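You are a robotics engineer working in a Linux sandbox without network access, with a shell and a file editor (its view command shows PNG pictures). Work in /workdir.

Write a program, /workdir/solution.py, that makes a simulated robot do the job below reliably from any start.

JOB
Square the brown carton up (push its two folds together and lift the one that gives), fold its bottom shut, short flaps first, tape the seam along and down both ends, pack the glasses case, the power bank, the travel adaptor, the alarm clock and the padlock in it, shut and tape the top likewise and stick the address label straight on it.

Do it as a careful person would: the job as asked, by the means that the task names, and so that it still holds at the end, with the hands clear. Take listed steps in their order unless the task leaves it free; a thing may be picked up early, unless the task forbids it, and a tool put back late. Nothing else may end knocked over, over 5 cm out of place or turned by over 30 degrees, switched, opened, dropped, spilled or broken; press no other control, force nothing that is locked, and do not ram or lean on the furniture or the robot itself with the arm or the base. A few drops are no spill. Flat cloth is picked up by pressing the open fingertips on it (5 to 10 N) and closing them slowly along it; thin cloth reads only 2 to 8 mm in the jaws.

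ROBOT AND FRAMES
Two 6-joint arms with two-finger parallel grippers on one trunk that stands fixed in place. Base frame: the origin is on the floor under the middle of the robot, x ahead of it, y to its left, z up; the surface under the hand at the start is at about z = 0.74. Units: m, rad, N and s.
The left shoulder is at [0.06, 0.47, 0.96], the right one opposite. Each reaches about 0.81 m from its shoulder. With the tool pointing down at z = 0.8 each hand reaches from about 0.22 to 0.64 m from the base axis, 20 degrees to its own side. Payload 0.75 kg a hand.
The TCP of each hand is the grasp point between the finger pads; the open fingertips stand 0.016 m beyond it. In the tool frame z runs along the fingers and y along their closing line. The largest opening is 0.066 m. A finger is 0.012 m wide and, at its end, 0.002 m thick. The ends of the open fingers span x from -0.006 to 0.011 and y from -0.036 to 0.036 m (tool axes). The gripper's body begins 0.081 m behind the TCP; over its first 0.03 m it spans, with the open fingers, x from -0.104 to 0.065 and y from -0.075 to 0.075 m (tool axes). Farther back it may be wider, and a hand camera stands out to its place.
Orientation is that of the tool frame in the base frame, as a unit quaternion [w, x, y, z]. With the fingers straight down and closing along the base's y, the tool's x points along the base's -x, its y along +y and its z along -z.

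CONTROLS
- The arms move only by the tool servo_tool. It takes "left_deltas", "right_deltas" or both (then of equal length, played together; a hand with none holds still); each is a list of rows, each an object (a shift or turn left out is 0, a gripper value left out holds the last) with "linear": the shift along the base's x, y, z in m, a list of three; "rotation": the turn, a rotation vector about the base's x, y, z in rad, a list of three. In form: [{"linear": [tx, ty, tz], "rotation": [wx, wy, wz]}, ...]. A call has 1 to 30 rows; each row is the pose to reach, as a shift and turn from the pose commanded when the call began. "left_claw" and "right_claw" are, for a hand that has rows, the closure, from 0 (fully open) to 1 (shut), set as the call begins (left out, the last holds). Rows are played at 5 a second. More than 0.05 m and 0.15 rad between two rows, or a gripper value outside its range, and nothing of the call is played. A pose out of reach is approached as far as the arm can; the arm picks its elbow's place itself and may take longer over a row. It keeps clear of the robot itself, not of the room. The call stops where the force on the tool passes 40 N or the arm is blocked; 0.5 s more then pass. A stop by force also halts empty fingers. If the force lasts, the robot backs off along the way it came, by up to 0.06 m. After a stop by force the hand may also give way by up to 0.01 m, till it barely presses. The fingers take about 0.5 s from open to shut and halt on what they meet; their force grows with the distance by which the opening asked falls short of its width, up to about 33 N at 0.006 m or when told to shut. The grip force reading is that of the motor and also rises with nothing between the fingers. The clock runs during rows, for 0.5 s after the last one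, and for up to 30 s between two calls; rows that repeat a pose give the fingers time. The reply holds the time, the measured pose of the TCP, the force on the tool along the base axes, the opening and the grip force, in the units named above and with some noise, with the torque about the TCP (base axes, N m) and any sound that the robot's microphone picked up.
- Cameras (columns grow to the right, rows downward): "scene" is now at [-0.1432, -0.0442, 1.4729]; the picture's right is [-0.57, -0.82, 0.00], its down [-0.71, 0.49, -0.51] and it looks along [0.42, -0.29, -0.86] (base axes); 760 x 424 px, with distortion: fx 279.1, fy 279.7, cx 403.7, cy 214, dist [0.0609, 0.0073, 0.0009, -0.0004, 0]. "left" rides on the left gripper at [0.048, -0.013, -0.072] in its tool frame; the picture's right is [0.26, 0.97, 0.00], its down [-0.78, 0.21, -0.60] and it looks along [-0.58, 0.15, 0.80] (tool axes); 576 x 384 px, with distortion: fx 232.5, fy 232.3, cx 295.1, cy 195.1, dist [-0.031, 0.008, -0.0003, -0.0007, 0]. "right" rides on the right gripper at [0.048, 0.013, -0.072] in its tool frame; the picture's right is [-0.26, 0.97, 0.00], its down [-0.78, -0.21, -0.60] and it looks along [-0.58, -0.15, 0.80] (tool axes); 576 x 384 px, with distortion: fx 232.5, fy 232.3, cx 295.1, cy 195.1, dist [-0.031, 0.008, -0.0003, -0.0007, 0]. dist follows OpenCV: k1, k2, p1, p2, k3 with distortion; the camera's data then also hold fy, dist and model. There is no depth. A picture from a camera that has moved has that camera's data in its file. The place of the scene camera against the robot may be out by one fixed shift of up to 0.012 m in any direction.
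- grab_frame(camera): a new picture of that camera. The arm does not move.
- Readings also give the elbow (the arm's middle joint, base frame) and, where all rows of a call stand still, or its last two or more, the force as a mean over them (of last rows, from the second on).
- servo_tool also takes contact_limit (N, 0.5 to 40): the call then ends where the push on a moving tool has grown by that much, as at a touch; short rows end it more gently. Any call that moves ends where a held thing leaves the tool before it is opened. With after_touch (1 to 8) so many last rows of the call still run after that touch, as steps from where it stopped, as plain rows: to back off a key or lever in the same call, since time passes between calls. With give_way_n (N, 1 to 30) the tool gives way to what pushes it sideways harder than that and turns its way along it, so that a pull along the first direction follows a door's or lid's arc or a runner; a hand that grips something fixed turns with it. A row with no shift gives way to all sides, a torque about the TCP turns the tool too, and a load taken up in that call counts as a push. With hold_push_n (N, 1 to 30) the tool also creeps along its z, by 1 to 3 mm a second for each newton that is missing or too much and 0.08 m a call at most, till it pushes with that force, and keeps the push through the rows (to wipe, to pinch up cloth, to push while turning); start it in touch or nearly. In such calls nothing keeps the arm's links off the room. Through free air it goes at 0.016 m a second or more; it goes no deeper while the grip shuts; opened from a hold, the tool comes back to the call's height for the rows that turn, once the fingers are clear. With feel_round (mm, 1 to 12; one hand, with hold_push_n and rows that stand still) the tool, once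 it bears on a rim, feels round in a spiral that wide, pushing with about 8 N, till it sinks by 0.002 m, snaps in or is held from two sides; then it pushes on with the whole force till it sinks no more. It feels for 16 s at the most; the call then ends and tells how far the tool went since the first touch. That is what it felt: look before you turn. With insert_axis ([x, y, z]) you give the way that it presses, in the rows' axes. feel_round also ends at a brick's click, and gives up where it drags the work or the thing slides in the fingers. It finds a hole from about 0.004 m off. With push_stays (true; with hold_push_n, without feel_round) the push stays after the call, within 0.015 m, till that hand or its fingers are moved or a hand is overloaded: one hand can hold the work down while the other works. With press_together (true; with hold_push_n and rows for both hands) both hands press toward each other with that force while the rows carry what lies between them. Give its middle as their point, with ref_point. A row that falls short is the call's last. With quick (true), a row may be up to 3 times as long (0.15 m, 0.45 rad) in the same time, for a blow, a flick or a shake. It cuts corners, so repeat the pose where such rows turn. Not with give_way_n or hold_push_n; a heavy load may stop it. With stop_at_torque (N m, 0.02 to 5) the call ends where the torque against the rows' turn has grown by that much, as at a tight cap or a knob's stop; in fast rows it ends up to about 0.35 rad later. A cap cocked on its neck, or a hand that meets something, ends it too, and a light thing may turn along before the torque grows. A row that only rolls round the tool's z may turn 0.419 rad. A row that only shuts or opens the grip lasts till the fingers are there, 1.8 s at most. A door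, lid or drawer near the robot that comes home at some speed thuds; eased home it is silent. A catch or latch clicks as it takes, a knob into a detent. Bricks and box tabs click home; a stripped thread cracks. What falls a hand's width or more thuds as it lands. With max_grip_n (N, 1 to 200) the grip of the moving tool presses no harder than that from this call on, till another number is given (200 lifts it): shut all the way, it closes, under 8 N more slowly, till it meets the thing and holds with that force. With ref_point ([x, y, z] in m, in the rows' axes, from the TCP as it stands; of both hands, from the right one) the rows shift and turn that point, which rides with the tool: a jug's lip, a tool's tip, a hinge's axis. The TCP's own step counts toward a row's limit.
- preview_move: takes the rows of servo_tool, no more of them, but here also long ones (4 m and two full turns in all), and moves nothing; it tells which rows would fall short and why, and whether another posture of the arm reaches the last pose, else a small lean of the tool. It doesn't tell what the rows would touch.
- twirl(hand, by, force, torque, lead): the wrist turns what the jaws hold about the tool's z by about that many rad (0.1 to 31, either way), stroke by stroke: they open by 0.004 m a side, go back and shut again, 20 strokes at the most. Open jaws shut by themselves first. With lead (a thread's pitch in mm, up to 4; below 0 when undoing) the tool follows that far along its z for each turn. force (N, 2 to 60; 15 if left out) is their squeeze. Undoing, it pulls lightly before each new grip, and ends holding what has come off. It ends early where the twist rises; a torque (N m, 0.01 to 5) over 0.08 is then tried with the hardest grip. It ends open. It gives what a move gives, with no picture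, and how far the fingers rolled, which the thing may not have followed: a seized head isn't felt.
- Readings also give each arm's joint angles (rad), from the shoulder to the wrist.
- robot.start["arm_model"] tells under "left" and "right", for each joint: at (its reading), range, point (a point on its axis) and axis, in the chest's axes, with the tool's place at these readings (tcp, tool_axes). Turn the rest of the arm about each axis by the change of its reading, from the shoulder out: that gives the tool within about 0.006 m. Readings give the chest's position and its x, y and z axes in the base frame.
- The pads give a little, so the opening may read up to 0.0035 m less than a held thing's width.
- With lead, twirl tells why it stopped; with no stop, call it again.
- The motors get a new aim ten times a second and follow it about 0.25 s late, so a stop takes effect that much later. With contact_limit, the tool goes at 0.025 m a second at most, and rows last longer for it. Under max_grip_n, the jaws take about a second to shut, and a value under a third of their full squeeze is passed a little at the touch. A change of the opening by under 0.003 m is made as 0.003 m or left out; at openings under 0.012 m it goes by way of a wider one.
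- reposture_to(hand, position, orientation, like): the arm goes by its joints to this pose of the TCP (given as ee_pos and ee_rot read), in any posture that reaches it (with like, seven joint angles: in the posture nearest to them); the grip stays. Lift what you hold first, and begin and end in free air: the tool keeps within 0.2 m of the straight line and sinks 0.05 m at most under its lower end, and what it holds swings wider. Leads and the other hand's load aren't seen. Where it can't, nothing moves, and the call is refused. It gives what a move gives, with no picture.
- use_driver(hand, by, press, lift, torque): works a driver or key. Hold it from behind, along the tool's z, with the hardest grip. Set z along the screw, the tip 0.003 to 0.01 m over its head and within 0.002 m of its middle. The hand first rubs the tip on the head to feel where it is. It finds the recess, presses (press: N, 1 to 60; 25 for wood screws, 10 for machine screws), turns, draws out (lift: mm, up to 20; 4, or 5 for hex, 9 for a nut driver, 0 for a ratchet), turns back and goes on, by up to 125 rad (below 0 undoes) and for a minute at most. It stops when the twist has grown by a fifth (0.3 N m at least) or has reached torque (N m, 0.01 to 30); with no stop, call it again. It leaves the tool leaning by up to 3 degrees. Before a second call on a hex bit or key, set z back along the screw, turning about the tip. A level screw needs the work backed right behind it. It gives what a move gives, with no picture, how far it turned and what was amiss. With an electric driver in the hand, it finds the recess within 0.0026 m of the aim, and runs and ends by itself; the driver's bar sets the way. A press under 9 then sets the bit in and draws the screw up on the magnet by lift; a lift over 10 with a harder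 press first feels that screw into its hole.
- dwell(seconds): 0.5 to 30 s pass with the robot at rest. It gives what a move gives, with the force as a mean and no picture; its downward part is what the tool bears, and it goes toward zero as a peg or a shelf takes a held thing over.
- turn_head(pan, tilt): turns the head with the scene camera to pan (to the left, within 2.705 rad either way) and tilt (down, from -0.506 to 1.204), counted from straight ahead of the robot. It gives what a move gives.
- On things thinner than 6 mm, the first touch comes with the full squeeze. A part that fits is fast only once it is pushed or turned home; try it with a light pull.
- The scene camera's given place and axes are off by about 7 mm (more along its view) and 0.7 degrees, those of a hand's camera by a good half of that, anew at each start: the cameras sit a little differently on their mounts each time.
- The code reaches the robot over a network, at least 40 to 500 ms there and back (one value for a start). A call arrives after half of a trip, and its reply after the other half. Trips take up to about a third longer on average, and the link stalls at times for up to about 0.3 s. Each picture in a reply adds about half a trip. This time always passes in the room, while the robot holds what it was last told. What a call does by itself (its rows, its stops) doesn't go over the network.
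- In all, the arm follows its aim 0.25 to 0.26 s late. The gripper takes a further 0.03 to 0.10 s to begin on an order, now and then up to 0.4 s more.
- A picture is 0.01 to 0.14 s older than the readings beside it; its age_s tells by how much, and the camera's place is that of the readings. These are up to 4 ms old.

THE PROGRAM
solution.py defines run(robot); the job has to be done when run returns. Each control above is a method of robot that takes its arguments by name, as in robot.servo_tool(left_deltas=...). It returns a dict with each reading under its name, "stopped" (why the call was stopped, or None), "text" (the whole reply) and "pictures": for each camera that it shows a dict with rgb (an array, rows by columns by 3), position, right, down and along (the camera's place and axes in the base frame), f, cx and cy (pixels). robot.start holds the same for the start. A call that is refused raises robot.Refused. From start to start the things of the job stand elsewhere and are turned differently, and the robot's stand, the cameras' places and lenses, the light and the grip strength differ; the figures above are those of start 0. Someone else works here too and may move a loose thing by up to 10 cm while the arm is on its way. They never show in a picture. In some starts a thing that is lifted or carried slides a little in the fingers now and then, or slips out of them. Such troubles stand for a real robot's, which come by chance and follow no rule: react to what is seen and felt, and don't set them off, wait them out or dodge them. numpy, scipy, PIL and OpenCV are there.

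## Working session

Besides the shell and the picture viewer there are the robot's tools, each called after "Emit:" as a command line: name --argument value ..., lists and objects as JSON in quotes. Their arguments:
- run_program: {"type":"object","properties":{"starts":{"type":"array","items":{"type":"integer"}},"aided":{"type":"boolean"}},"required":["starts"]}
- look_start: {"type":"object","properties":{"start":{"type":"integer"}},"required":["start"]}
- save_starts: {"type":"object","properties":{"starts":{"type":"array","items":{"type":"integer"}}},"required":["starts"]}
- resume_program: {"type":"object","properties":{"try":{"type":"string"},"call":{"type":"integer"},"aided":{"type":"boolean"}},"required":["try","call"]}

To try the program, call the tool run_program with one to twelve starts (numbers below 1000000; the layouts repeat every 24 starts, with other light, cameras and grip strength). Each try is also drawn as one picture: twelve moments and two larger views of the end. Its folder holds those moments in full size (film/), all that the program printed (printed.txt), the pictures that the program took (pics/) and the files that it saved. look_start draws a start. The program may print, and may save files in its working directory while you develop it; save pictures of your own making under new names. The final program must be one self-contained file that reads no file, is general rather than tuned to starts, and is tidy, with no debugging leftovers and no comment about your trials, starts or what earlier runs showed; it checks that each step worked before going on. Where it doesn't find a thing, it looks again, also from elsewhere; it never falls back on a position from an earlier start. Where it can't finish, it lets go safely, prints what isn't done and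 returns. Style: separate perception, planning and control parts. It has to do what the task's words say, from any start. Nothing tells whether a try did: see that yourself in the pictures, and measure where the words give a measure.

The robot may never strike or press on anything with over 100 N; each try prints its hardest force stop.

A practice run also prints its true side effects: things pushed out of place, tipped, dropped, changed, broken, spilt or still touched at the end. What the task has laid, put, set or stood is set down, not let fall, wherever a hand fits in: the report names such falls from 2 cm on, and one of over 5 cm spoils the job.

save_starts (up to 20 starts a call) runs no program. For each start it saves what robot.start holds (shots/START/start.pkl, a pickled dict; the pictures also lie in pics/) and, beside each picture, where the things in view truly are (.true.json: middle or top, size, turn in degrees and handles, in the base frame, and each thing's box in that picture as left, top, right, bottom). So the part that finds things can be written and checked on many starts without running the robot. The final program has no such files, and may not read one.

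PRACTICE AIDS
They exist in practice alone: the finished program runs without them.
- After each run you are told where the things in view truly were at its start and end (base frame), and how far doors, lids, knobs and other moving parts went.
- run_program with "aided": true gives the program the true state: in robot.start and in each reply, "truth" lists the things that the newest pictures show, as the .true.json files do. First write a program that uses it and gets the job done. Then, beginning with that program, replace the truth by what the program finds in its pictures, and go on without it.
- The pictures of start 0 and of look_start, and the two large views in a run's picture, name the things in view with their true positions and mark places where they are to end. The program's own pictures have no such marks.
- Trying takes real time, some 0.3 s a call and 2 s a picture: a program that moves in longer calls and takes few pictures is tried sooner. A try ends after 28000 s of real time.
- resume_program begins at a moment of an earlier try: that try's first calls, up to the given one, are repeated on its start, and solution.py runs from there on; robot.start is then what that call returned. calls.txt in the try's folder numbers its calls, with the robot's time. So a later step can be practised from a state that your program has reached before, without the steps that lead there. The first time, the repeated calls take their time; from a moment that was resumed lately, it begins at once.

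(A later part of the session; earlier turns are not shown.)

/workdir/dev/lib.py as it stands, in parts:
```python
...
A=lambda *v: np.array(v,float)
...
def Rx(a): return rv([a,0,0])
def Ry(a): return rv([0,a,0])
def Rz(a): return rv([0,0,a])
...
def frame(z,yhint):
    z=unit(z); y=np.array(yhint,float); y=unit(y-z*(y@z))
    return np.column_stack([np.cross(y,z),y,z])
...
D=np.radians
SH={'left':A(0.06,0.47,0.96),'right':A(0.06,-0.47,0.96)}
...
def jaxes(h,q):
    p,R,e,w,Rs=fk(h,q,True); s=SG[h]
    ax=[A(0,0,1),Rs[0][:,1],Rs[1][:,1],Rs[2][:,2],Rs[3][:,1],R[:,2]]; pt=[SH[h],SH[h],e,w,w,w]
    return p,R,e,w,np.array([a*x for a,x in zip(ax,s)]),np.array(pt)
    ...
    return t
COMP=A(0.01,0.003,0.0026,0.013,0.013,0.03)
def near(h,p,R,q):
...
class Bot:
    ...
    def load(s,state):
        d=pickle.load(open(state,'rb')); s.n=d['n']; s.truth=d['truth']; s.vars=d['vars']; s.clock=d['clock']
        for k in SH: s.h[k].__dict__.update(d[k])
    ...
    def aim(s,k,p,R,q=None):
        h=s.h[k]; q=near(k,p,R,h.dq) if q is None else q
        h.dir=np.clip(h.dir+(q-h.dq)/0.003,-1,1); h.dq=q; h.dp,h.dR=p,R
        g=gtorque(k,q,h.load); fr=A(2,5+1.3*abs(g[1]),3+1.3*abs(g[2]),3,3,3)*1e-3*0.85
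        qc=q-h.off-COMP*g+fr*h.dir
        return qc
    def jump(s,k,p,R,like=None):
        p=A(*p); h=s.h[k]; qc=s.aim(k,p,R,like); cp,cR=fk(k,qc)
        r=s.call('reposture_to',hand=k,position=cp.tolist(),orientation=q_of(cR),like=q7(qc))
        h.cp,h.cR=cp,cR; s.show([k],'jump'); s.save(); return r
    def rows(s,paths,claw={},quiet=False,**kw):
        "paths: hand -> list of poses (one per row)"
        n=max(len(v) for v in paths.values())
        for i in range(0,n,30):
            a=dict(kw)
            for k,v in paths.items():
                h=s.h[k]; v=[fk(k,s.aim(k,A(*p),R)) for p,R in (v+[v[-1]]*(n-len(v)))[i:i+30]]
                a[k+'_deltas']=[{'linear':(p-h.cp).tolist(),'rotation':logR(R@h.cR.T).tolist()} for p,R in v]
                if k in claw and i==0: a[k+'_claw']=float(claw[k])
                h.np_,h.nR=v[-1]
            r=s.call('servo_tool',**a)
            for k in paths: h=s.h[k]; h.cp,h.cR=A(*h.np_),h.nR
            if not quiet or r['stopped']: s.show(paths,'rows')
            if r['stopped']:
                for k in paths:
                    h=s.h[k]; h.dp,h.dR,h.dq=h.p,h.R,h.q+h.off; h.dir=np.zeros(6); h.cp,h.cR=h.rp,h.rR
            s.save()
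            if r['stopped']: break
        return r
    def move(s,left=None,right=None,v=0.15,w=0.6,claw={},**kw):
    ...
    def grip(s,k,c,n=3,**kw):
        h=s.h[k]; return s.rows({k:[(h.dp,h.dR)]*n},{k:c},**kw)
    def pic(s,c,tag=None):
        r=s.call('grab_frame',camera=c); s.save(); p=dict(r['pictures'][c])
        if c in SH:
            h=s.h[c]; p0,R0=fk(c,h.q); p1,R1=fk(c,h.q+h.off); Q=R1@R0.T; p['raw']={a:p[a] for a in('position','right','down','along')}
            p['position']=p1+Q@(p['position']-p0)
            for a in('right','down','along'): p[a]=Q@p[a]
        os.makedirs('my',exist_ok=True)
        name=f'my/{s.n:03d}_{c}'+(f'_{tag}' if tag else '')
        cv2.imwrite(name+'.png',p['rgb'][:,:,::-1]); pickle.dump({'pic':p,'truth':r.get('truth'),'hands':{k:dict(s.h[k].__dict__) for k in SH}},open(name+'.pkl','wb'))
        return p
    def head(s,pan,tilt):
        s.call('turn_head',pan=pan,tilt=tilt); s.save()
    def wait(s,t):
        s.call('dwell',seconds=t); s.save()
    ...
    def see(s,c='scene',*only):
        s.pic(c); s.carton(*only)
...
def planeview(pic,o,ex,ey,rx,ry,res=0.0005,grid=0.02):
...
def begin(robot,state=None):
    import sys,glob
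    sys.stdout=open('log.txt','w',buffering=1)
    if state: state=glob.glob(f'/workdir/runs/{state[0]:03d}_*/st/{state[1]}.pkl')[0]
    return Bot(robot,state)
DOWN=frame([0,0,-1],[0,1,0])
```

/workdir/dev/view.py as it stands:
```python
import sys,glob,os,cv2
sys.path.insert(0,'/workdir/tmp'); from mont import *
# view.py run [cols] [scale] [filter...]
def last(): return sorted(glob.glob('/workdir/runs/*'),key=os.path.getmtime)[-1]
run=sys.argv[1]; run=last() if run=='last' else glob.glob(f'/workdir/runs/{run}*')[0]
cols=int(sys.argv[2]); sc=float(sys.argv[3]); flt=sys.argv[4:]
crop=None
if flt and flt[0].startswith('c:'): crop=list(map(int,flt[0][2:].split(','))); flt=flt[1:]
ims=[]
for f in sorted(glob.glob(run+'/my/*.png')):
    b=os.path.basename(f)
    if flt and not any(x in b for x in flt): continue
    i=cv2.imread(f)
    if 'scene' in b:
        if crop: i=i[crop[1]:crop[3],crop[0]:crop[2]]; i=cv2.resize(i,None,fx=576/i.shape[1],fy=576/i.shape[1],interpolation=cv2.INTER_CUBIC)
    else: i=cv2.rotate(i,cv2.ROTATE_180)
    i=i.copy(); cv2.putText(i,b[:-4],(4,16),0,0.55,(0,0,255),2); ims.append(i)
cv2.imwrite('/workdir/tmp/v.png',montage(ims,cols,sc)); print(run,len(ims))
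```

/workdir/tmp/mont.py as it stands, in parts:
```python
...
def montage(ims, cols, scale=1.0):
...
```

Emit:
run_program --starts '[14]' --aided true

```text
start 14: the program ran to its end; ended at 22 s after 18 calls; force stops 0; side effects: post carton left is still touched; post carton back is still touched; lost adaptor is still touched; picture: runs/014_start14/film.png
truly, at the start (base frame, m): brown carton middle [0.497, -0.145, 0.742], turned -90.0 degrees; glasses case middle [0.437, 0.213, 0.757], turned -2.0 degrees; brown carton inside top [0.455, -0.145, 0.841], turned -90.0 degrees; power bank middle [0.427, 0.128, 0.751], turned 3.0 degrees; travel adaptor middle [0.559, 0.03, 0.759], turned -88.0 degrees; alarm clock middle [0.487, 0.043, 0.752], turned -95.0 degrees; padlock middle [0.41, 0.307, 0.749], turned -45.0 degrees; address label middle [0.63, 0.168, 0.815], turned -90.0 degrees; brown carton left bottom flap middle [0.403, -0.117, 0.749], turned to 0.0 degrees (shut 90.0, open 0.0); brown carton front bottom flap middle [0.399, -0.145, 0.742], turned to 0.0 degrees (shut 90.0, open 0.0); label feeder middle [0.648, 0.168, 0.777], turned -90.0 degrees; brown carton left wall middle [0.497, -0.117, 0.749], turned to 2.0 degrees (shut 90.0, open 0.0); brown carton back bottom flap middle [0.399, -0.34, 0.752], turned to 0.0 degrees (shut 90.0, open 0.0); brown carton right bottom flap middle [0.403, -0.368, 0.745], turned to -0.0 degrees (shut 90.0, open 0.0)
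truly, at the end (base frame, m): brown carton middle [0.531, -0.146, 0.742], turned -95.0 degrees; glasses case middle [0.437, 0.213, 0.757], turned -2.0 degrees; brown carton inside top [0.489, -0.142, 0.841], turned -95.0 degrees; power bank middle [0.427, 0.128, 0.751], turned 3.0 degrees; alarm clock middle [0.498, 0.045, 0.752], turned -92.0 degrees; padlock middle [0.41, 0.307, 0.749], turned -45.0 degrees; address label middle [0.63, 0.168, 0.815], turned -90.0 degrees; brown carton right wall middle [0.51, -0.366, 0.762], turned to 11.8 degrees (shut 90.0, open 0.0); brown carton left wall middle [0.534, -0.116, 0.766], turned to 11.9 degrees (shut 90.0, open 0.0); red tape gun middle [0.511, -0.57, 0.769], turned 5.0 degrees; brown carton back wall middle [0.513, -0.336, 0.786], turned to 168.2 degrees (shut 90.0, open 0.0); brown carton left bottom flap middle [0.441, -0.107, 0.766], turned to -0.0 degrees (shut 90.0, open 0.0); brown carton right bottom flap middle [0.417, -0.357, 0.762], turned to -0.0 degrees (shut 90.0, open 0.0); brown carton left top flap middle [0.627, -0.125, 0.766], turned to 0.0 degrees (shut 90.0, open 0.0); brown carton back bottom flap middle [0.416, -0.327, 0.786], turned to -0.0 degrees (shut 90.0, open 0.0); brown carton front bottom flap middle [0.434, -0.137, 0.742], turned to 0.0 degrees (shut 90.0, open 0.0)
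truly, parts that move: brown carton left bottom flap turns from 90 (shut) to 0 (open) degrees: 0 at the start, 0 to 0 on the way, -0 at the end; brown carton front bottom flap turns from 90 (shut) to 0 (open) degrees: 0 at the start, 0 to 0 on the way, 0 at the end; brown carton left wall turns from 90 (shut) to 0 (open) degrees: 2 at the start, 2 to 11.9 on the way, 11.9 at the end; brown carton back bottom flap turns from 90 (shut) to 0 (open) degrees: 0 at the start, 0 to 0 on the way, -0 at the end; brown carton right bottom flap turns from 90 (shut) to 0 (open) degrees: -0 at the start, -0 to -0 on the way, -0 at the end; brown carton left top flap turns from 90 (shut) to 0 (open) degrees: 0 at the start, 0 to 0 on the way, 0 at the end; brown carton front top flap turns from 90 (shut) to 0 (open) degrees: 0 at the start, 0 to 0 on the way, 0 at the end; brown carton back wall turns from 90 (shut) to 0 (open) degrees: 178 at the start, 168.2 to 178 on the way, 168.2 at the end
```

```bash
cd /workdir && dev/log
```

```text
/workdir/runs/014_start14/
[2 t=2.9] rows l p=[0.373 0.189 1.014] err=[-0.1 -0.8 0.3] rerr=[-0.2 -0. -0.1] f=[ 0.3 -1.7 -5.5] op=0.0 g=15.7
[2 t=2.9] rows r p=[ 0.269 -0.092 1.072] err=[0.6 0.6 1.9] rerr=[ 0.2 -0.2 -0. ] f=[ 1.9 1.8 -3.4] op=0.0 g=15.4
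[3 t=4.9] jump l p=[ 0.488 -0.002 0.835] err=[1.4 1.1 2.2] rerr=[-0.1 0. 0. ] f=[-9.7 10.6 3.6] op=0.0 g=15.1
[4 t=7.2] jump r p=[ 0.49 -0.479 0.837] err=[ 0.3 -0.9 1.4] rerr=[-0.1 -0.3 0.1] f=[2. 0.1 3.4] op=0.0 g=15.5
[5 t=9.4] rows l p=[ 0.488 -0.007 0.761] err=[ 1.5 -3.9 9.2] rerr=[-0.4 -0.1 0.3] f=[-8.8 8.6 9.7] op=0.0 g=15.3
[5 t=9.4] rows r p=[ 0.49 -0.475 0.76 ] err=[ 0.4 -0. 1.3] rerr=[ 0. 0.1 -0.1] f=[1. 0.1 3.4] op=0.0 g=15.3
 T back=178 backB=0 frontB=0 left=2 leftB=0 leftT=0 rightB=-0 | carton [0.497, -0.145, 0.742] yaw -90.0 tilt 0
[7 t=11.4] rows l p=[ 0.495 -0.01 0.759] err=[7.9 3.5 7.1] rerr=[-0.3 -0.7 0.8] f=[-11.5 12.6 8.4] op=0.0 g=16.0
[7 t=11.4] rows r p=[ 0.49 -0.469 0.757] err=[-0. -9. -1.4] rerr=[-0.2 0. -1. ] f=[ 7.8 -4.7 -2.2] op=0.0 g=14.9
 T back=178 backB=0 frontB=0 left=2 leftB=0 leftT=0 rightB=-0 | carton [0.497, -0.146, 0.742] yaw -90.0 tilt 0
[9 t=13.3] rows l p=[ 0.505 -0.011 0.759] err=[18.1 12.9 6.8] rerr=[-0.2 -0.8 2. ] f=[-11.3 15.4 9.5] op=0.0 g=16.9
[9 t=13.3] rows r p=[ 0.491 -0.47 0.759] err=[ 0.6 -25.1 -0.6] rerr=[-0.6 -0. -2.3] f=[11.1 -9.9 -7.7] op=0.0 g=15.5
 T back=178 backB=0 frontT=0 left=2.1 leftB=0 leftT=0 rightB=-0 | carton [0.499, -0.147, 0.742] yaw -90.0 tilt 0
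[11 t=15.2] rows l p=[ 0.515 -0.011 0.758] err=[28.1 24. 6.5] rerr=[ 0.1 -0.9 2.9] f=[-14.4 21. 11.1] op=0.0 g=16.4
[11 t=15.2] rows r p=[ 0.491 -0.47 0.761] err=[ 1.4 -39.8 -0.9] rerr=[-0.9 -0.3 -3.2] f=[ 10.8 -15.8 -6.9] op=0.0 g=15.6
 T back=177.8 backB=0 frontT=0 left=2.3 leftB=0 leftT=0 rightB=-0 | carton [0.502, -0.146, 0.742] yaw -91.0 tilt 0
[13 t=17.1] rows l p=[ 0.528 -0.009 0.758] err=[41.3 35.8 6.7] rerr=[ 0.5 -1. 3.6] f=[-15.4 24.9 14. ] op=0.0 g=16.4
[13 t=17.1] rows r p=[ 0.493 -0.467 0.765] err=[ 2.9 -51.5 -0.9] rerr=[-1.2 -0.3 -4.3] f=[ 5.9 -17.4 -8.3] op=0.0 g=15.8
 T back=177.6 backB=0 frontB=0 left=2.4 leftB=0 leftT=0 rightB=-0 | carton [0.524, -0.146, 0.743] yaw -95.0 tilt 1
[15 t=19.1] rows l p=[ 0.536 -0.009 0.758] err=[49.5 42.8 6.3] rerr=[ 0.6 -1.1 4.2] f=[-15.9 28.8 13.7] op=0.0 g=16.6
[15 t=19.1] rows r p=[ 0.493 -0.465 0.774] err=[ 3.3 -60.1 -1.9] rerr=[-1.5 -0.2 -5.4] f=[ 1.5 -20.1 -4.7] op=0.0 g=15.0
 T back=173.3 backB=-0 frontB=0 left=6.7 leftB=-0 leftT=0 rightB=-0 | carton [0.53, -0.146, 0.742] yaw -96.0 tilt 0
[17 t=21.0] rows l p=[ 0.537 -0.009 0.758] err=[50. 43. 6.4] rerr=[ 0.5 -1. 4.5] f=[-13.2 26.5 12.4] op=0.0 g=17.1
[17 t=21.0] rows r p=[ 0.495 -0.463 0.79 ] err=[ 4.9 -57.5 -0.3] rerr=[-1.6 -0.5 -5.1] f=[ -1.3 -19. -4.8] op=0.0 g=15.3
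 T back=168.2 backB=-0 frontB=0 left=11.8 leftB=-0 leftT=0 rightB=-0 | carton [0.531, -0.146, 0.742] yaw -95.0 tilt 0
```

```bash
cd /workdir
python3 - <<'EOF'
import re
s=open('/workdir/dev/lib.py').read()
s=s.replace("""        qc=q-h.off-COMP*g+fr*h.dir
""","""        qc=q-h.off-COMP*g+fr*h.dir
        F=getattr(h,'F',None)
        if F is not None:
            h.Fn=getattr(h,'Fn',np.zeros(3)); d=F-h.Fn; h.Fn=h.Fn+d*min(1,getattr(h,'Frate',2.5)/(np.linalg.norm(d)+1e-9))
            _,_,_,_,ax,pt=jaxes(k,q); qc=qc+COMP*(np.cross(p+R@getattr(h,'Fat',np.zeros(3))-pt,h.Fn)*ax).sum(1)
""")
s=s.replace("h.dir=np.zeros(6); h.cp,h.cR=h.rp,h.rR","h.dir=np.zeros(6); h.cp,h.cR=h.rp,h.rR; h.Fn=np.zeros(3)")
s=s.replace("COMP=A(0.01,0.003,0.0026,0.013,0.013,0.03)","COMP=A(0.011,0.003,0.0026,0.013,0.013,0.03)")
open('/workdir/dev/lib.py','w').write(s)
EOF
cat > solution.py <<'EOF'
import sys; sys.path.insert(0,'/workdir/dev')
from lib import *
def run(robot):
    b=begin(robot); b.head(-0.4,0.9); HL,HR=b.h['left'],b.h['right']
    RL=frame([0.35,-0.7,-1],[0,1,0]); RR=Rx(D(12))@DOWN
    tip=A(0,0,0.016); x=0.47
    b.rows({k:[(b.h[k].dp,b.h[k].dR)]*3 for k in SH},{'left':1,'right':1})
    b.jump('left',A(x,-0.012,0.82)-RL@tip,RL)
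    b.jump('right',A(x,-0.475,0.82)-RR@tip,RR)
    L=lambda y,z:(A(x,y,z)-RL@tip,RL); Rr=lambda y,z:(A(x,y,z)-RR@tip,RR)
    b.move(left=L(-0.014,0.741),right=Rr(-0.468,0.743),v=0.06); b.see()
    b.move(left=L(-0.021,0.741),right=Rr(-0.461,0.743),v=0.03)
    for F in (10,18):
        HL.F=A(0,-F,-1); HR.F=A(0,F,0); b.rows({'left':[L(-0.021,0.741)]*5,'right':[Rr(-0.461,0.743)]*5}); b.see()
    arc=lambda a:Rr(-0.267-0.195*np.cos(D(a)),0.737+0.195*np.sin(D(a)))
    for a,F in ((5,18),(8,18),(12,14),(20,8),(40,4),(65,2),(90,1)):
        HL.F=A(0,-F,-1); HR.F=A(0,F,0); b.move(left=L(-0.021,0.741),right=[arc(a-3),arc(a)],v=0.04); b.see()
    HL.F=HR.F=A(0,0,0)
    for a in (90,105,120):
        b.move(right=[arc(a-10),arc(a)],v=0.05); b.see()
        b.move(right=[arc(a-20),arc(a-40)],v=0.05); b.see()
    b.wait(10); b.see()
EOF
dev/dry
```

```text
dry ok
```

Emit:
run_program --starts '[14]' --aided true

```text
start 14: the program ran to its end; ended at 70 s after 39 calls; force stops 0; side effects: none; picture: runs/015_start14/film.png
truly, at the start (base frame, m): brown carton middle [0.497, -0.145, 0.742], turned -90.0 degrees; glasses case middle [0.437, 0.213, 0.757], turned -2.0 degrees; brown carton inside top [0.455, -0.145, 0.841], turned -90.0 degrees; power bank middle [0.427, 0.128, 0.751], turned 3.0 degrees; travel adaptor middle [0.559, 0.03, 0.759], turned -88.0 degrees; alarm clock middle [0.487, 0.043, 0.752], turned -95.0 degrees; padlock middle [0.41, 0.307, 0.749], turned -45.0 degrees; address label middle [0.63, 0.168, 0.815], turned -90.0 degrees; brown carton left bottom flap middle [0.403, -0.117, 0.749], turned to 0.0 degrees (shut 90.0, open 0.0); brown carton front bottom flap middle [0.399, -0.145, 0.742], turned to 0.0 degrees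 (shut 90.0, open 0.0); label feeder middle [0.648, 0.168, 0.777], turned -90.0 degrees; brown carton left wall middle [0.497, -0.117, 0.749], turned to 2.0 degrees (shut 90.0, open 0.0); brown carton back bottom flap middle [0.399, -0.34, 0.752], turned to 0.0 degrees (shut 90.0, open 0.0); brown carton right bottom flap middle [0.403, -0.368, 0.745], turned to -0.0 degrees (shut 90.0, open 0.0)
truly, at the end (base frame, m): brown carton middle [0.505, -0.16, 0.742], turned -96.0 degrees; glasses case middle [0.437, 0.213, 0.757], turned -2.0 degrees; brown carton inside top [0.463, -0.155, 0.841], turned -96.0 degrees; power bank middle [0.427, 0.128, 0.751], turned 3.0 degrees; travel adaptor middle [0.559, 0.03, 0.759], turned -88.0 degrees; alarm clock middle [0.489, 0.044, 0.752], turned -95.0 degrees; padlock middle [0.41, 0.307, 0.749], turned -45.0 degrees; address label middle [0.63, 0.168, 0.815], turned -90.0 degrees; brown carton back wall middle [0.488, -0.318, 0.858], turned to 144.9 degrees (shut 90.0, open 0.0); brown carton left bottom flap middle [0.417, -0.104, 0.801], turned to 0.9 degrees (shut 90.0, open 0.0); brown carton left wall middle [0.51, -0.114, 0.801], turned to 35.1 degrees (shut 90.0, open 0.0); brown carton back bottom flap middle [0.391, -0.308, 0.858], turned to 0.1 degrees (shut 90.0, open 0.0); brown carton front bottom flap middle [0.408, -0.149, 0.742], turned to 0.6 degrees (shut 90.0, open 0.0); brown carton back top flap middle [0.585, -0.329, 0.858], turned to 0.0 degrees (shut 90.0, open 0.0); brown carton right bottom flap middle [0.39, -0.354, 0.798], turned to 0.0 degrees (shut 90.0, open 0.0); brown carton left top flap middle [0.603, -0.124, 0.801], turned to -0.0 degrees (shut 90.0, open 0.0)
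truly, parts that move: brown carton left bottom flap turns from 90 (shut) to 0 (open) degrees: 0 at the start, 0 to 1.9 on the way, 0.9 at the end; brown carton front bottom flap turns from 90 (shut) to 0 (open) degrees: 0 at the start, 0 to 0.6 on the way, 0.6 at the end; brown carton left wall turns from 90 (shut) to 0 (open) degrees: 2 at the start, 2 to 130.1 on the way, 35.1 at the end; brown carton back bottom flap turns from 90 (shut) to 0 (open) degrees: 0 at the start, 0 to 0.1 on the way, 0.1 at the end; brown carton right bottom flap turns from 90 (shut) to 0 (open) degrees: -0 at the start, -0 to 0.1 on the way, 0 at the end; brown carton left top flap turns from 90 (shut) to 0 (open) degrees: 0 at the start, 0 to 0 on the way, -0 at the end; brown carton front top flap turns from 90 (shut) to 0 (open) degrees: 0 at the start, 0 to 0.9 on the way, 0.9 at the end; brown carton back wall turns from 90 (shut) to 0 (open) degrees: 178 at the start, 49.9 to 178 on the way, 144.9 at the end
```

```bash
cd /workdir && dev/log | sed -E 's/ (back|front|left|right)[BT]=-?0 / /g; s/ (back|front|left|right)[BT]=-?0 / /g'
```

```text
/workdir/runs/015_start14/
[2 t=2.9] rows l p=[0.373 0.189 1.014] err=[-0.1 -0.8 0.3] rerr=[-0.2 -0. -0.1] f=[ 0.2 -1.7 -5.5] op=0.0 g=15.7
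[2 t=2.9] rows r p=[ 0.269 -0.092 1.072] err=[0.6 0.6 1.9] rerr=[ 0.2 -0.2 -0. ] f=[ 1.9 1.8 -3.4] op=0.0 g=15.4
[3 t=5.1] jump l p=[ 0.466 -0.003 0.835] err=[0.8 0.4 2.2] rerr=[-0.1 -0.1 -0.3] f=[-8.1 9.7 4. ] op=0.0 g=15.1
[4 t=7.4] jump r p=[ 0.471 -0.478 0.836] err=[ 0.6 -0. -0. ] rerr=[-0. -0.1 0.1] f=[ 3. -0.2 2.9] op=0.0 g=15.4
[5 t=9.7] rows l p=[ 0.467 -0.006 0.757] err=[ 1.3 -0.5 3.3] rerr=[-0.4 -0.2 0.3] f=[-8.2 7.5 6.7] op=0.0 g=16.0
[5 t=9.7] rows r p=[ 0.469 -0.472 0.759] err=[-1.4 -0.4 -0. ] rerr=[0.2 0.3 0.1] f=[-1.6 -0.1 4.1] op=0.0 g=15.3
 T back=178 left=2 | carton [0.497, -0.145, 0.742] yaw -90.0 tilt 0
[7 t=11.4] rows l p=[ 0.469 -0.009 0.755] err=[3.6 3. 1.5] rerr=[ 0.1 -0.2 0.2] f=[-10.6 12. 6.5] op=0.0 g=14.6
[7 t=11.4] rows r p=[ 0.47 -0.469 0.758] err=[-0.1 -4.6 -0.5] rerr=[ 0.2 0.1 -0.1] f=[ 1.3 -3.1 2. ] op=0.0 g=15.2
[8 t=13.2] rows l p=[ 0.47 -0.009 0.755] err=[4.6 2.8 1.6] rerr=[-0. -0.4 0.3] f=[-5. 13.2 5.2] op=0.0 g=15.2
[8 t=13.2] rows r p=[ 0.469 -0.469 0.757] err=[-1.2 -4.4 -1.2] rerr=[ 0. 0.3 -0.1] f=[ 0.3 -10.3 0.3] op=0.0 g=15.7
 T back=178 left=2 | carton [0.497, -0.146, 0.742] yaw -90.0 tilt 0
[10 t=15.5] rows l p=[ 0.471 -0.009 0.755] err=[5.7 2.8 1.5] rerr=[-0.1 -0.5 0.4] f=[-1. 15.8 4.3] op=0.0 g=15.4
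[10 t=15.5] rows r p=[ 0.468 -0.469 0.757] err=[-1.6 -4.5 -1.5] rerr=[ 0. 0.3 -0.3] f=[ 7.4 -17.8 -0.5] op=0.0 g=15.4
 T back=178 left=2 | carton [0.498, -0.146, 0.742] yaw -90.0 tilt 0
[12 t=17.2] rows l p=[ 0.471 -0.009 0.755] err=[5.9 3.1 1.2] rerr=[ 0.1 -0.7 0.3] f=[-2.2 16.4 3.5] op=0.0 g=15.0
[12 t=17.2] rows r p=[ 0.469 -0.467 0.771] err=[-1.4 -2.6 0.9] rerr=[ 0.3 0.3 -0.2] f=[ 8.6 -15.8 -7.2] op=0.0 g=15.1
 T back=174.1 left=5.9 | carton [0.498, -0.145, 0.742] yaw -90.0 tilt 0
[14 t=18.9] rows l p=[ 0.471 -0.009 0.755] err=[5.9 3.1 1.1] rerr=[ 0.1 -0.7 0.3] f=[-1.2 16.8 5. ] op=0.0 g=15.5
[14 t=18.9] rows r p=[ 0.468 -0.466 0.78 ] err=[-2.2 -2.7 0.4] rerr=[ 0.4 0.4 -0.4] f=[ 4.1 -14.9 -6.1] op=0.0 g=15.4
 T back=171.4 left=8.6 | carton [0.498, -0.145, 0.742] yaw -91.0 tilt 0
[16 t=20.6] rows l p=[ 0.471 -0.009 0.755] err=[5.7 2.7 1.2] rerr=[ 0. -0.7 0.2] f=[ 1.1 10.8 3.5] op=0.0 g=15.3
[16 t=20.6] rows r p=[ 0.468 -0.464 0.793] err=[-2.3 -2.9 0.1] rerr=[ 0.1 0.3 -0.4] f=[ 1.4 -12.9 -5.1] op=0.0 g=15.4
 T back=167.5 left=12.5 | carton [0.498, -0.146, 0.742] yaw -91.0 tilt 0
[18 t=22.9] rows l p=[ 0.471 -0.01 0.755] err=[5. 2.3 1.4] rerr=[-0.1 -0.4 0.5] f=[-1.4 8.7 4.3] op=0.0 g=14.9
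[18 t=22.9] rows r p=[ 0.471 -0.457 0.819] err=[ 0.6 -3.3 0.1] rerr=[-0.2 -0.2 -0.2] f=[ 0.6 -7.9 -5.1] op=0.0 g=14.9
 T back=159.4 left=20.6 | carton [0.498, -0.146, 0.742] yaw -90.0 tilt 0
[20 t=26.0] rows l p=[ 0.47 -0.01 0.755] err=[4.8 2.2 1.5] rerr=[-0.3 -0. 0.3] f=[-2.6 7.1 5.7] op=0.0 g=15.4
[20 t=26.0] rows r p=[ 0.47 -0.423 0.878] err=[ 0.1 -3.5 0.3] rerr=[-0.1 -0.1 -0.1] f=[ 1.2 -5. -5.6] op=0.0 g=15.2
 T back=138.9 left=41.1 | carton [0.498, -0.147, 0.742] yaw -90.0 tilt 0
[22 t=29.5] rows l p=[ 0.47 -0.01 0.755] err=[4.8 2.2 1.5] rerr=[-0.3 0.1 0.5] f=[-4.8 7.8 5.1] op=0.0 g=15.2
[22 t=29.5] rows r p=[ 0.471 -0.356 0.931] err=[ 1.4 -2.9 1.5] rerr=[-0.1 -0.4 -0.2] f=[ 0.7 -2.3 -4.6] op=0.0 g=15.4
 T back=113.2 left=66.8 right=66.8 | carton [0.498, -0.148, 0.743] yaw -90.0 tilt 0
[24 t=33.0] rows l p=[ 0.472 -0.009 0.755] err=[6. 3.2 1.4] rerr=[-0.4 0.1 0.7] f=[-2.4 5.2 4.6] op=0.0 g=15.4
[24 t=33.0] rows r p=[ 0.474 -0.277 0.949] err=[ 3.7 -6.9 0.9] rerr=[-0.5 -0.3 -0.5] f=[-9.5 -6.6 -1.8] op=0.0 g=15.4
 T back=81.1 frontB=0.1 left=98.9 leftB=0.4 right=98.9 | carton [0.498, -0.179, 0.745] yaw -90.0 tilt 1
[26 t=35.7] rows r p=[ 0.473 -0.278 0.948] err=[ 3.4 -7.7 0.1] rerr=[-0.5 -0.2 -1. ] f=[-9.6 -6.4 -1.3] op=0.0 g=15.7
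 T back=82.5 frontB=0.1 left=97.5 leftB=1.5 right=97.5 | carton [0.5, -0.175, 0.743] yaw -91.0 tilt 1
[28 t=39.8] rows r p=[ 0.47 -0.397 0.904] err=[ 0.1 -1. 1.6] rerr=[ 0.2 -0.4 -0.1] f=[1.1 0.1 4.8] op=0.0 g=15.3
 T back=123 frontB=0.1 left=57 leftB=1.4 right=57 | carton [0.502, -0.16, 0.742] yaw -92.0 tilt 0
[30 t=45.0] rows r p=[ 0.477 -0.234 0.941] err=[ 7.4 -14.2 0. ] rerr=[-0.6 -0.1 -1.2] f=[-8.9 -6.7 -1. ] op=0.0 g=14.7
 T back=67 backB=0.1 left=113 leftB=1 right=113 rightB=0.1 | carton [0.485, -0.229, 0.742] yaw -95.0 tilt 0
[32 t=49.1] rows r p=[ 0.472 -0.353 0.942] err=[ 1.6 -0.7 12.6] rerr=[ 0.6 -1.8 -0.2] f=[ 1.2 -1.3 6. ] op=0.0 g=15.7
 T back=113.7 backB=0.1 left=66.3 leftB=1 right=66.3 | carton [0.497, -0.209, 0.742] yaw -94.0 tilt 0
[34 t=54.2] rows r p=[ 0.47 -0.174 0.923] err=[ 0.4 -0.9 1.4] rerr=[-0. -0.2 0. ] f=[-9.2 -6. 0.1] op=0.0 g=15.3
 T back=144.9 backB=0.1 frontB=0.6 frontT=0.9 left=35.1 leftB=0.9 | carton [0.505, -0.16, 0.742] yaw -96.0 tilt 0
[36 t=58.3] rows r p=[ 0.468 -0.303 0.945] err=[-1.8 0.8 0.3] rerr=[ 0. -0.1 -0.1] f=[12.5 3.6 -0.8] op=0.0 g=15.6
 T back=144.9 backB=0.1 frontB=0.6 left=35.1 leftB=0.9 | carton [0.505, -0.16, 0.742] yaw -96.0 tilt 0
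 T back=144.9 backB=0.1 frontB=0.6 left=35.1 leftB=0.9 | carton [0.505, -0.16, 0.742] yaw -96.0 tilt 0
```

```bash
cd /workdir
ls runs/012_start14/my runs/013_start14/my; python3 dev/view.py 012 3 0.9 right
```

```text
runs/012_start14/my:
003_right.pkl
003_right.png
005_right.pkl
005_right.png
007_right.pkl
007_right.png
010_right.pkl
010_right.png

runs/013_start14/my:
014_right.pkl
014_right.png
016_right.pkl
016_right.png
018_right.pkl
018_right.png
019_scene.pkl
019_scene.png
021_scene.pkl
021_scene.png
023_scene.pkl
023_scene.png
025_scene.pkl
025_scene.png
/workdir/runs/012_start14 4
```

View /workdir/tmp/v.png

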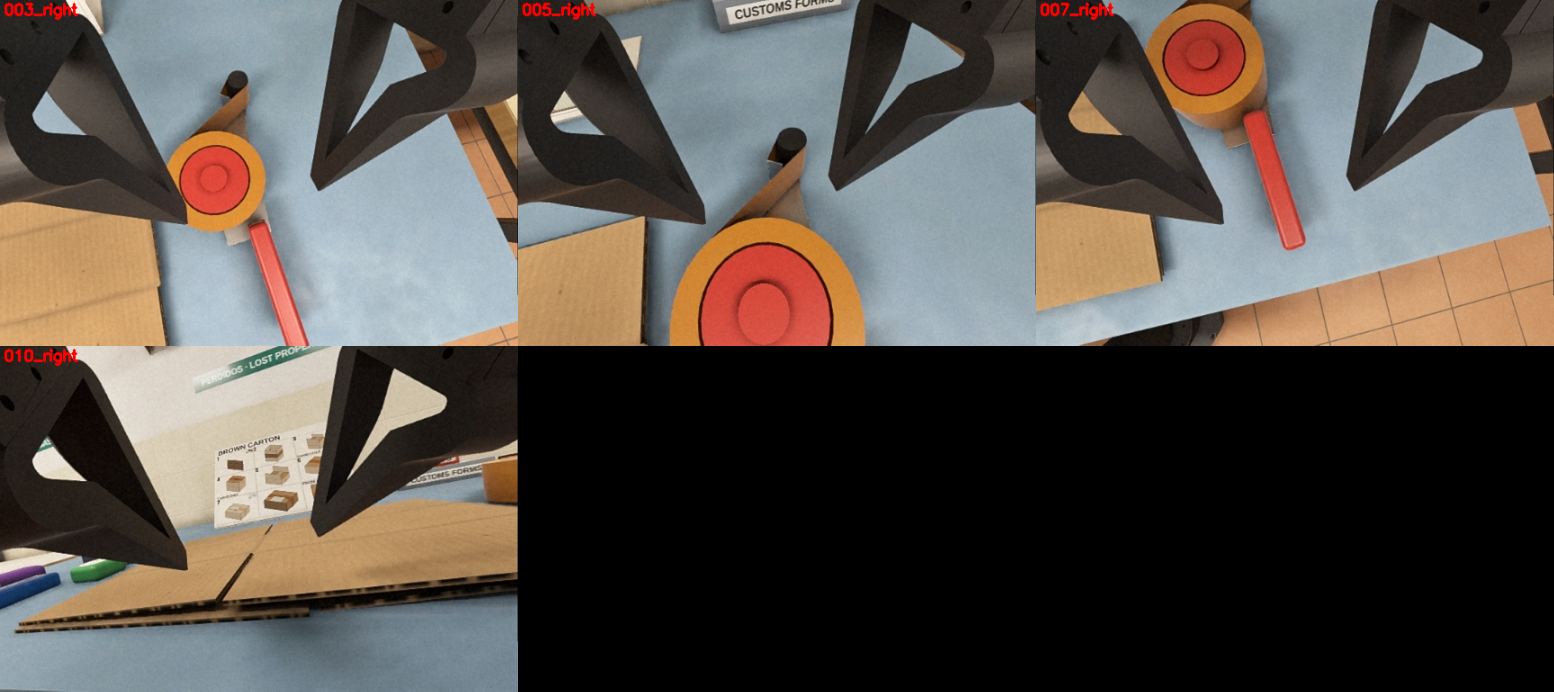

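```bash
cd /workdir && cat > dev/layouts.py <<'EOF'
import sys; sys.path.insert(0,'/workdir/dev'); sys.path.insert(0,'/workdir/tmp')
from lib import *; from mont import montage
import glob
ims=[]
for n in range(24):
    st=pickle.load(open(f'/workdir/shots/{n}/start.pkl','rb')); pic=st['pictures']['scene']
    im=planeview(pic,A(0.85,0.5,0.74),A(0,-1,0),A(-1,0,0),(0,1.4),(0,0.7),0.0036,0)
    T={}
    for f in glob.glob(f'/workdir/shots/{n}/pics/*.true.json'):
        for t in json.load(open(f))['things']: T[t['name']]=t
    px=lambda p:(int((0.5-p[1])/0.0036),int((0.85-p[0])/0.0036))
    for k,t in T.items():
        if 'size' in t and 'centre' in t:
            c=A(*t['centre']); R=Rz(D(t['yaw'])); sx,sy=t['size'][0]/2,t['size'][1]/2; q=[(-sx,-sy),(sx,-sy),(sx,sy),(-sx,sy)]
            if k=='brown carton': q=[(-.124,-.146),(.315,-.146),(.315,.146),(-.124,.146)]
            cv2.polylines(im,[np.array([px(c+R@A(a,b,0)) for a,b in q])],True,(0,0,255) if 'feeder' in k else (0,255,255),1)
    cv2.line(im,px((0.85,0)),px((0.15,0)),(0,255,0),1); cv2.line(im,px((0.45,0.5)),px((0.45,-0.9)),(0,255,0),1)
    cv2.putText(im,str(n),(3,16),0,0.6,(0,0,255),2); ims.append(im)
cv2.imwrite('/workdir/tmp/v.png',montage(ims,4))
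EOF
python3 dev/layouts.py
```

```text
(no output)
```

View /workdir/tmp/v.png

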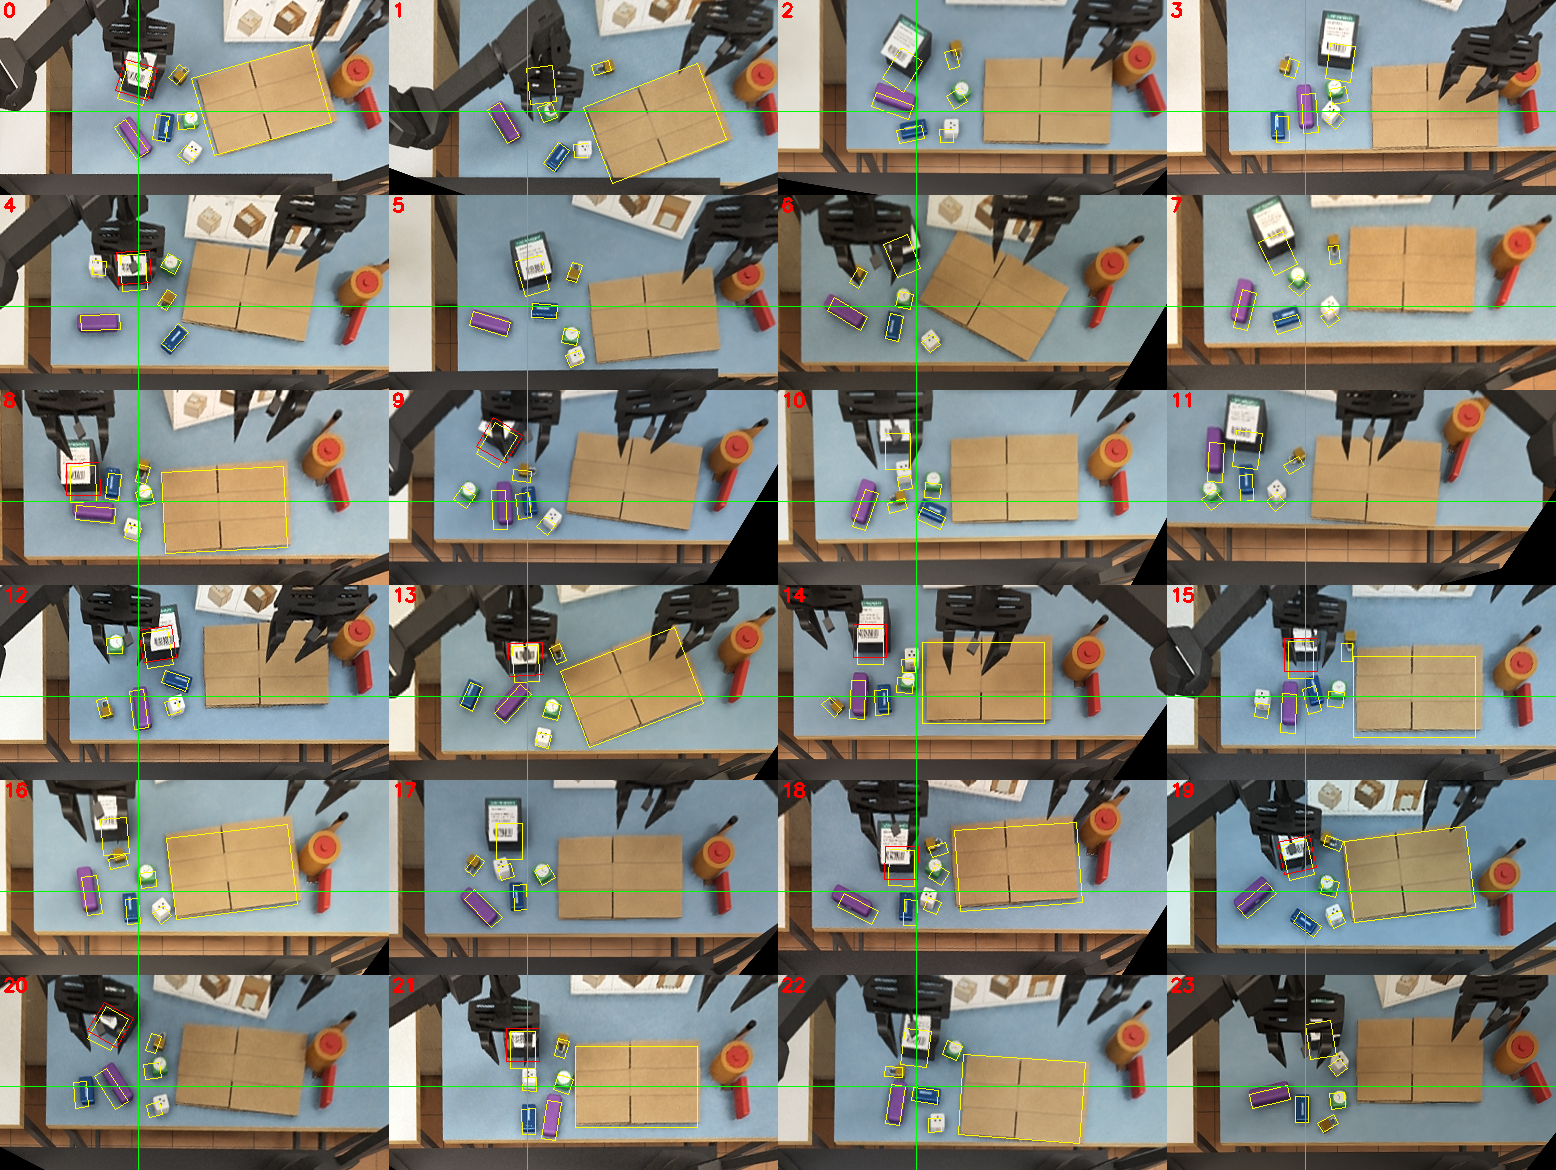

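```bash
cd /workdir
cat >> dev/lib.py <<'EOF'
TIP=A(0,0,0.016); Z=A(0,0,1)
def at(p,R,t=TIP): return (p-R@t,R)
def aimz(head,pitch): return A(np.cos(D(head))*np.cos(D(pitch)),np.sin(D(head))*np.cos(D(pitch)),-np.sin(D(pitch)))
def tool(head,pitch,roll=0):
    "z heading/pitch below horizontal; roll 0: closing axis level, D405 up"
    return Rz(D(head))@Ry(D(90+pitch))@Rz(D(roll))
EOF
cat > solution.py <<'EOF'
import sys; sys.path.insert(0,'/workdir/dev')
from lib import *
def run(robot):
    b=begin(robot); b.head(-0.4,0.9); HL,HR=b.h['left'],b.h['right']
    c=A(0.497,-0.145,0.7435); U=A(0,1,0); W=A(1,0,0)
    def wall(sg,a,s,out=0,w=0): a=D(a); return c+U*sg*0.1215+s*(-np.cos(a)*U+np.sin(a)*Z)+sg*(0.0035+out)*(np.sin(a)*U+np.cos(a)*Z)+w*W
    RL=tool(-68,47,-90); RR=tool(90,78); eR=A(-0.006,0,0.016)
    b.grip('left',1)
    pl=c+U*0.1245-W*0.02+A(0,0,-0.0015); pr=c-U*0.318
    b.jump('left',*at(pl+A(0,0.01,0.08),RL)); b.jump('right',*at(pr+A(0,-0.01,0.08),RR,eR))
    b.move(left=at(pl+U*0.008,RL),right=at(pr-U*0.008,RR,eR),v=0.06); b.see()
    HL.F=A(0,-18,-1); HR.F=A(0,18,0); b.rows({'left':[at(pl,RL)]*9,'right':[at(pr,RR,eR)]*9}); b.see()
    def R_(a):
        f=np.clip((a-25)/60,0,1); p=(1-f)*(c-U*0.1215+0.1965*(-np.cos(D(a))*U+np.sin(D(a))*Z)-0.0065*Z)+f*wall(-1,a,0.175)
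        return at(p,tool(90,78*(1-f)),eR*A(1-f,1,1))
    def L_(a):
        f=np.clip((a-45)/45,0,1); return at((1-f)*pl+f*wall(1,a,0.04,0,-0.02),tool(-68,47-25*f,-90))
    a0=2
    for a,F in ((8,18),(14,12),(25,6),(45,3),(70,2),(90,1)):
        HL.F=A(0,-F,-1); HR.F=A(0,F,0); aa=np.linspace(a0,a,4)[1:]; a0=a
        b.move(left=[L_(x) for x in aa],right=[R_(x) for x in aa],v=0.05); b.see()
    b.move(right=at(wall(-1,90,0.13),tool(90,0,-90)),v=0.05); b.see()
    b.move(left=at(wall(1,90,0.13),tool(-68,12,-90)),v=0.05); b.see()
    HL.F=A(0,-8,0); HR.F=A(0,8,0); b.rows({k:[(b.h[k].dp,b.h[k].dR)]*4 for k in SH}); b.see()
    m=c+Z*0.13
    def both(a,z): 
        p=A(m[0],m[1],z); return at(p+U*0.125,tool(-68,12,-90)),at(p-U*0.125,tool(90,0,-90+a))
    for a,z in ((0,0.91),(45,0.955),(90,0.93),(90,0.886)):
        l,r=both(a,z); b.move(left=l,right=r,v=0.06); b.see()
    HL.F=HR.F=A(0,0,0)
    b.move(left=(HL.dp+U*0.03,None),right=(HR.dp-U*0.03,None),v=0.03); b.see()
    b.move(left=(HL.dp+U*0.05,None),right=(HR.dp-U*0.05,None),v=0.06); b.see()
EOF
dev/dry; cat > dev/log <<'EOF'
#!/bin/bash
d=$(ls -dt /workdir/runs/*/ | head -1); echo $d; cat $d/log.txt | sed 's/  */ /g' | sed -E 's/ (back|front|left|right)[BT]=-?0(\.[0-4])? / /g; s/ (back|front|left|right)[BT]=-?0(\.[0-4])? / /g; s/ rows / /; s/\[ /[/g; s/ \]/]/g' | grep -E "${2:-.}" | tail -${1:-100}; cat $d/printed.txt | tail -8
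EOF
```

```text
joint jump call 20 right [-0.04  0.76  1.71  1.54  1.59 -3.03] [-0.01  0.76  1.69 -1.68 -1.59  0.  ]
dry ok
```

```bash
cd /workdir && sed -i 's/tool(90,0,-90))/tool(90,0,90))/; s/tool(90,0,-90+a)/tool(90,0,90+a)/' solution.py && dev/dry
```

```text
dry ok
```

Emit:
run_program --starts '[14]' --aided true

```text
start 14: the program ran to its end; ended at 53 s after 38 calls; force stops 0; side effects: none; picture: runs/016_start14/film.png
truly, at the start (base frame, m): brown carton middle [0.497, -0.145, 0.742], turned -90.0 degrees; glasses case middle [0.437, 0.213, 0.757], turned -2.0 degrees; brown carton inside top [0.455, -0.145, 0.841], turned -90.0 degrees; power bank middle [0.427, 0.128, 0.751], turned 3.0 degrees; travel adaptor middle [0.559, 0.03, 0.759], turned -88.0 degrees; alarm clock middle [0.487, 0.043, 0.752], turned -95.0 degrees; padlock middle [0.41, 0.307, 0.749], turned -45.0 degrees; address label middle [0.63, 0.168, 0.815], turned -90.0 degrees; brown carton left bottom flap middle [0.403, -0.117, 0.749], turned to 0.0 degrees (shut 90.0, open 0.0); brown carton front bottom flap middle [0.399, -0.145, 0.742], turned to 0.0 degrees (shut 90.0, open 0.0); label feeder middle [0.648, 0.168, 0.777], turned -90.0 degrees; brown carton left wall middle [0.497, -0.117, 0.749], turned to 2.0 degrees (shut 90.0, open 0.0); brown carton back bottom flap middle [0.399, -0.34, 0.752], turned to 0.0 degrees (shut 90.0, open 0.0); brown carton right bottom flap middle [0.403, -0.368, 0.745], turned to -0.0 degrees (shut 90.0, open 0.0)
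truly, at the end (base frame, m): brown carton middle [0.492, -0.106, 0.742], turned -89.0 degrees; glasses case middle [0.437, 0.213, 0.757], turned -2.0 degrees; brown carton inside top [0.45, -0.107, 0.841], turned -89.0 degrees; power bank middle [0.427, 0.131, 0.751], turned 5.0 degrees; travel adaptor middle [0.56, 0.042, 0.759], turned -88.0 degrees; alarm clock middle [0.476, 0.047, 0.752], turned -89.0 degrees; padlock middle [0.41, 0.307, 0.749], turned -45.0 degrees; address label middle [0.63, 0.168, 0.815], turned -90.0 degrees; brown carton back wall middle [0.497, -0.301, 0.752], turned to 178.0 degrees (shut 90.0, open 0.0); brown carton right bottom flap middle [0.404, -0.331, 0.745], turned to -0.0 degrees (shut 90.0, open 0.0); brown carton back bottom flap middle [0.4, -0.304, 0.752], turned to 0.0 degrees (shut 90.0, open 0.0); brown carton back top flap middle [0.595, -0.299, 0.752], turned to 0.0 degrees (shut 90.0, open 0.0); brown carton left wall middle [0.491, -0.079, 0.749], turned to 2.0 degrees (shut 90.0, open 0.0); label feeder middle [0.648, 0.168, 0.777], turned -90.0 degrees; brown carton left top flap middle [0.585, -0.076, 0.749], turned to 0.0 degrees (shut 90.0, open 0.0); brown carton left bottom flap middle [0.398, -0.081, 0.749], turned to 0.0 degrees (shut 90.0, open 0.0)
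truly, parts that move: brown carton left bottom flap turns from 90 (shut) to 0 (open) degrees: 0 at the start, 0 to 0 on the way, 0 at the end; brown carton front bottom flap turns from 90 (shut) to 0 (open) degrees: 0 at the start, 0 to 0 on the way, 0 at the end; brown carton left wall turns from 90 (shut) to 0 (open) degrees: 2 at the start, 2 to 2 on the way, 2 at the end; brown carton back bottom flap turns from 90 (shut) to 0 (open) degrees: 0 at the start, 0 to 0 on the way, 0 at the end; brown carton right bottom flap turns from 90 (shut) to 0 (open) degrees: -0 at the start, -0 to -0 on the way, -0 at the end; brown carton left top flap turns from 90 (shut) to 0 (open) degrees: 0 at the start, 0 to 0 on the way, 0 at the end; brown carton front top flap turns from 90 (shut) to 0 (open) degrees: 0 at the start, 0 to 0 on the way, 0 at the end; brown carton back wall turns from 90 (shut) to 0 (open) degrees: 178 at the start, 178 to 178 on the way, 178 at the end
```

```bash
cd /workdir && dev/log 100 ' T |STOP|>>'; python3 dev/view.py last 4 0.66 c:300,130,620,340
```

```text
/workdir/runs/016_start14/
 T back=178 left=2 | carton [0.497, -0.145, 0.742] yaw -90.0 tilt 0
 T back=178 left=2 | carton [0.492, -0.109, 0.742] yaw -88.0 tilt 0
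 T back=178 left=2 | carton [0.492, -0.106, 0.742] yaw -88.0 tilt 0
 T back=178 left=2 | carton [0.492, -0.106, 0.742] yaw -88.0 tilt 0
 T back=178 left=2 | carton [0.492, -0.106, 0.742] yaw -88.0 tilt 0
 T back=178 left=2 | carton [0.492, -0.106, 0.742] yaw -88.0 tilt 0
 T back=178 left=2 | carton [0.492, -0.106, 0.742] yaw -89.0 tilt 0
 T back=178 frontT=0 left=2 | carton [0.492, -0.106, 0.742] yaw -89.0 tilt 0
 T back=178 frontT=0 left=2 | carton [0.492, -0.106, 0.742] yaw -89.0 tilt 0
 T back=178 left=2 | carton [0.492, -0.106, 0.742] yaw -89.0 tilt 0
 T back=178 left=2 | carton [0.492, -0.106, 0.742] yaw -89.0 tilt 0
 T back=178 left=2 | carton [0.492, -0.106, 0.742] yaw -89.0 tilt 0
 T back=178 left=2 | carton [0.492, -0.106, 0.742] yaw -89.0 tilt 0
 T back=178 left=2 | carton [0.492, -0.106, 0.742] yaw -89.0 tilt 0
 T back=178 left=2 | carton [0.492, -0.106, 0.742] yaw -89.0 tilt 0
 T back=178 left=2 | carton [0.492, -0.106, 0.742] yaw -89.0 tilt 0
 T back=178 left=2 | carton [0.492, -0.106, 0.742] yaw -89.0 tilt 0
/workdir/runs/016_start14 17
```

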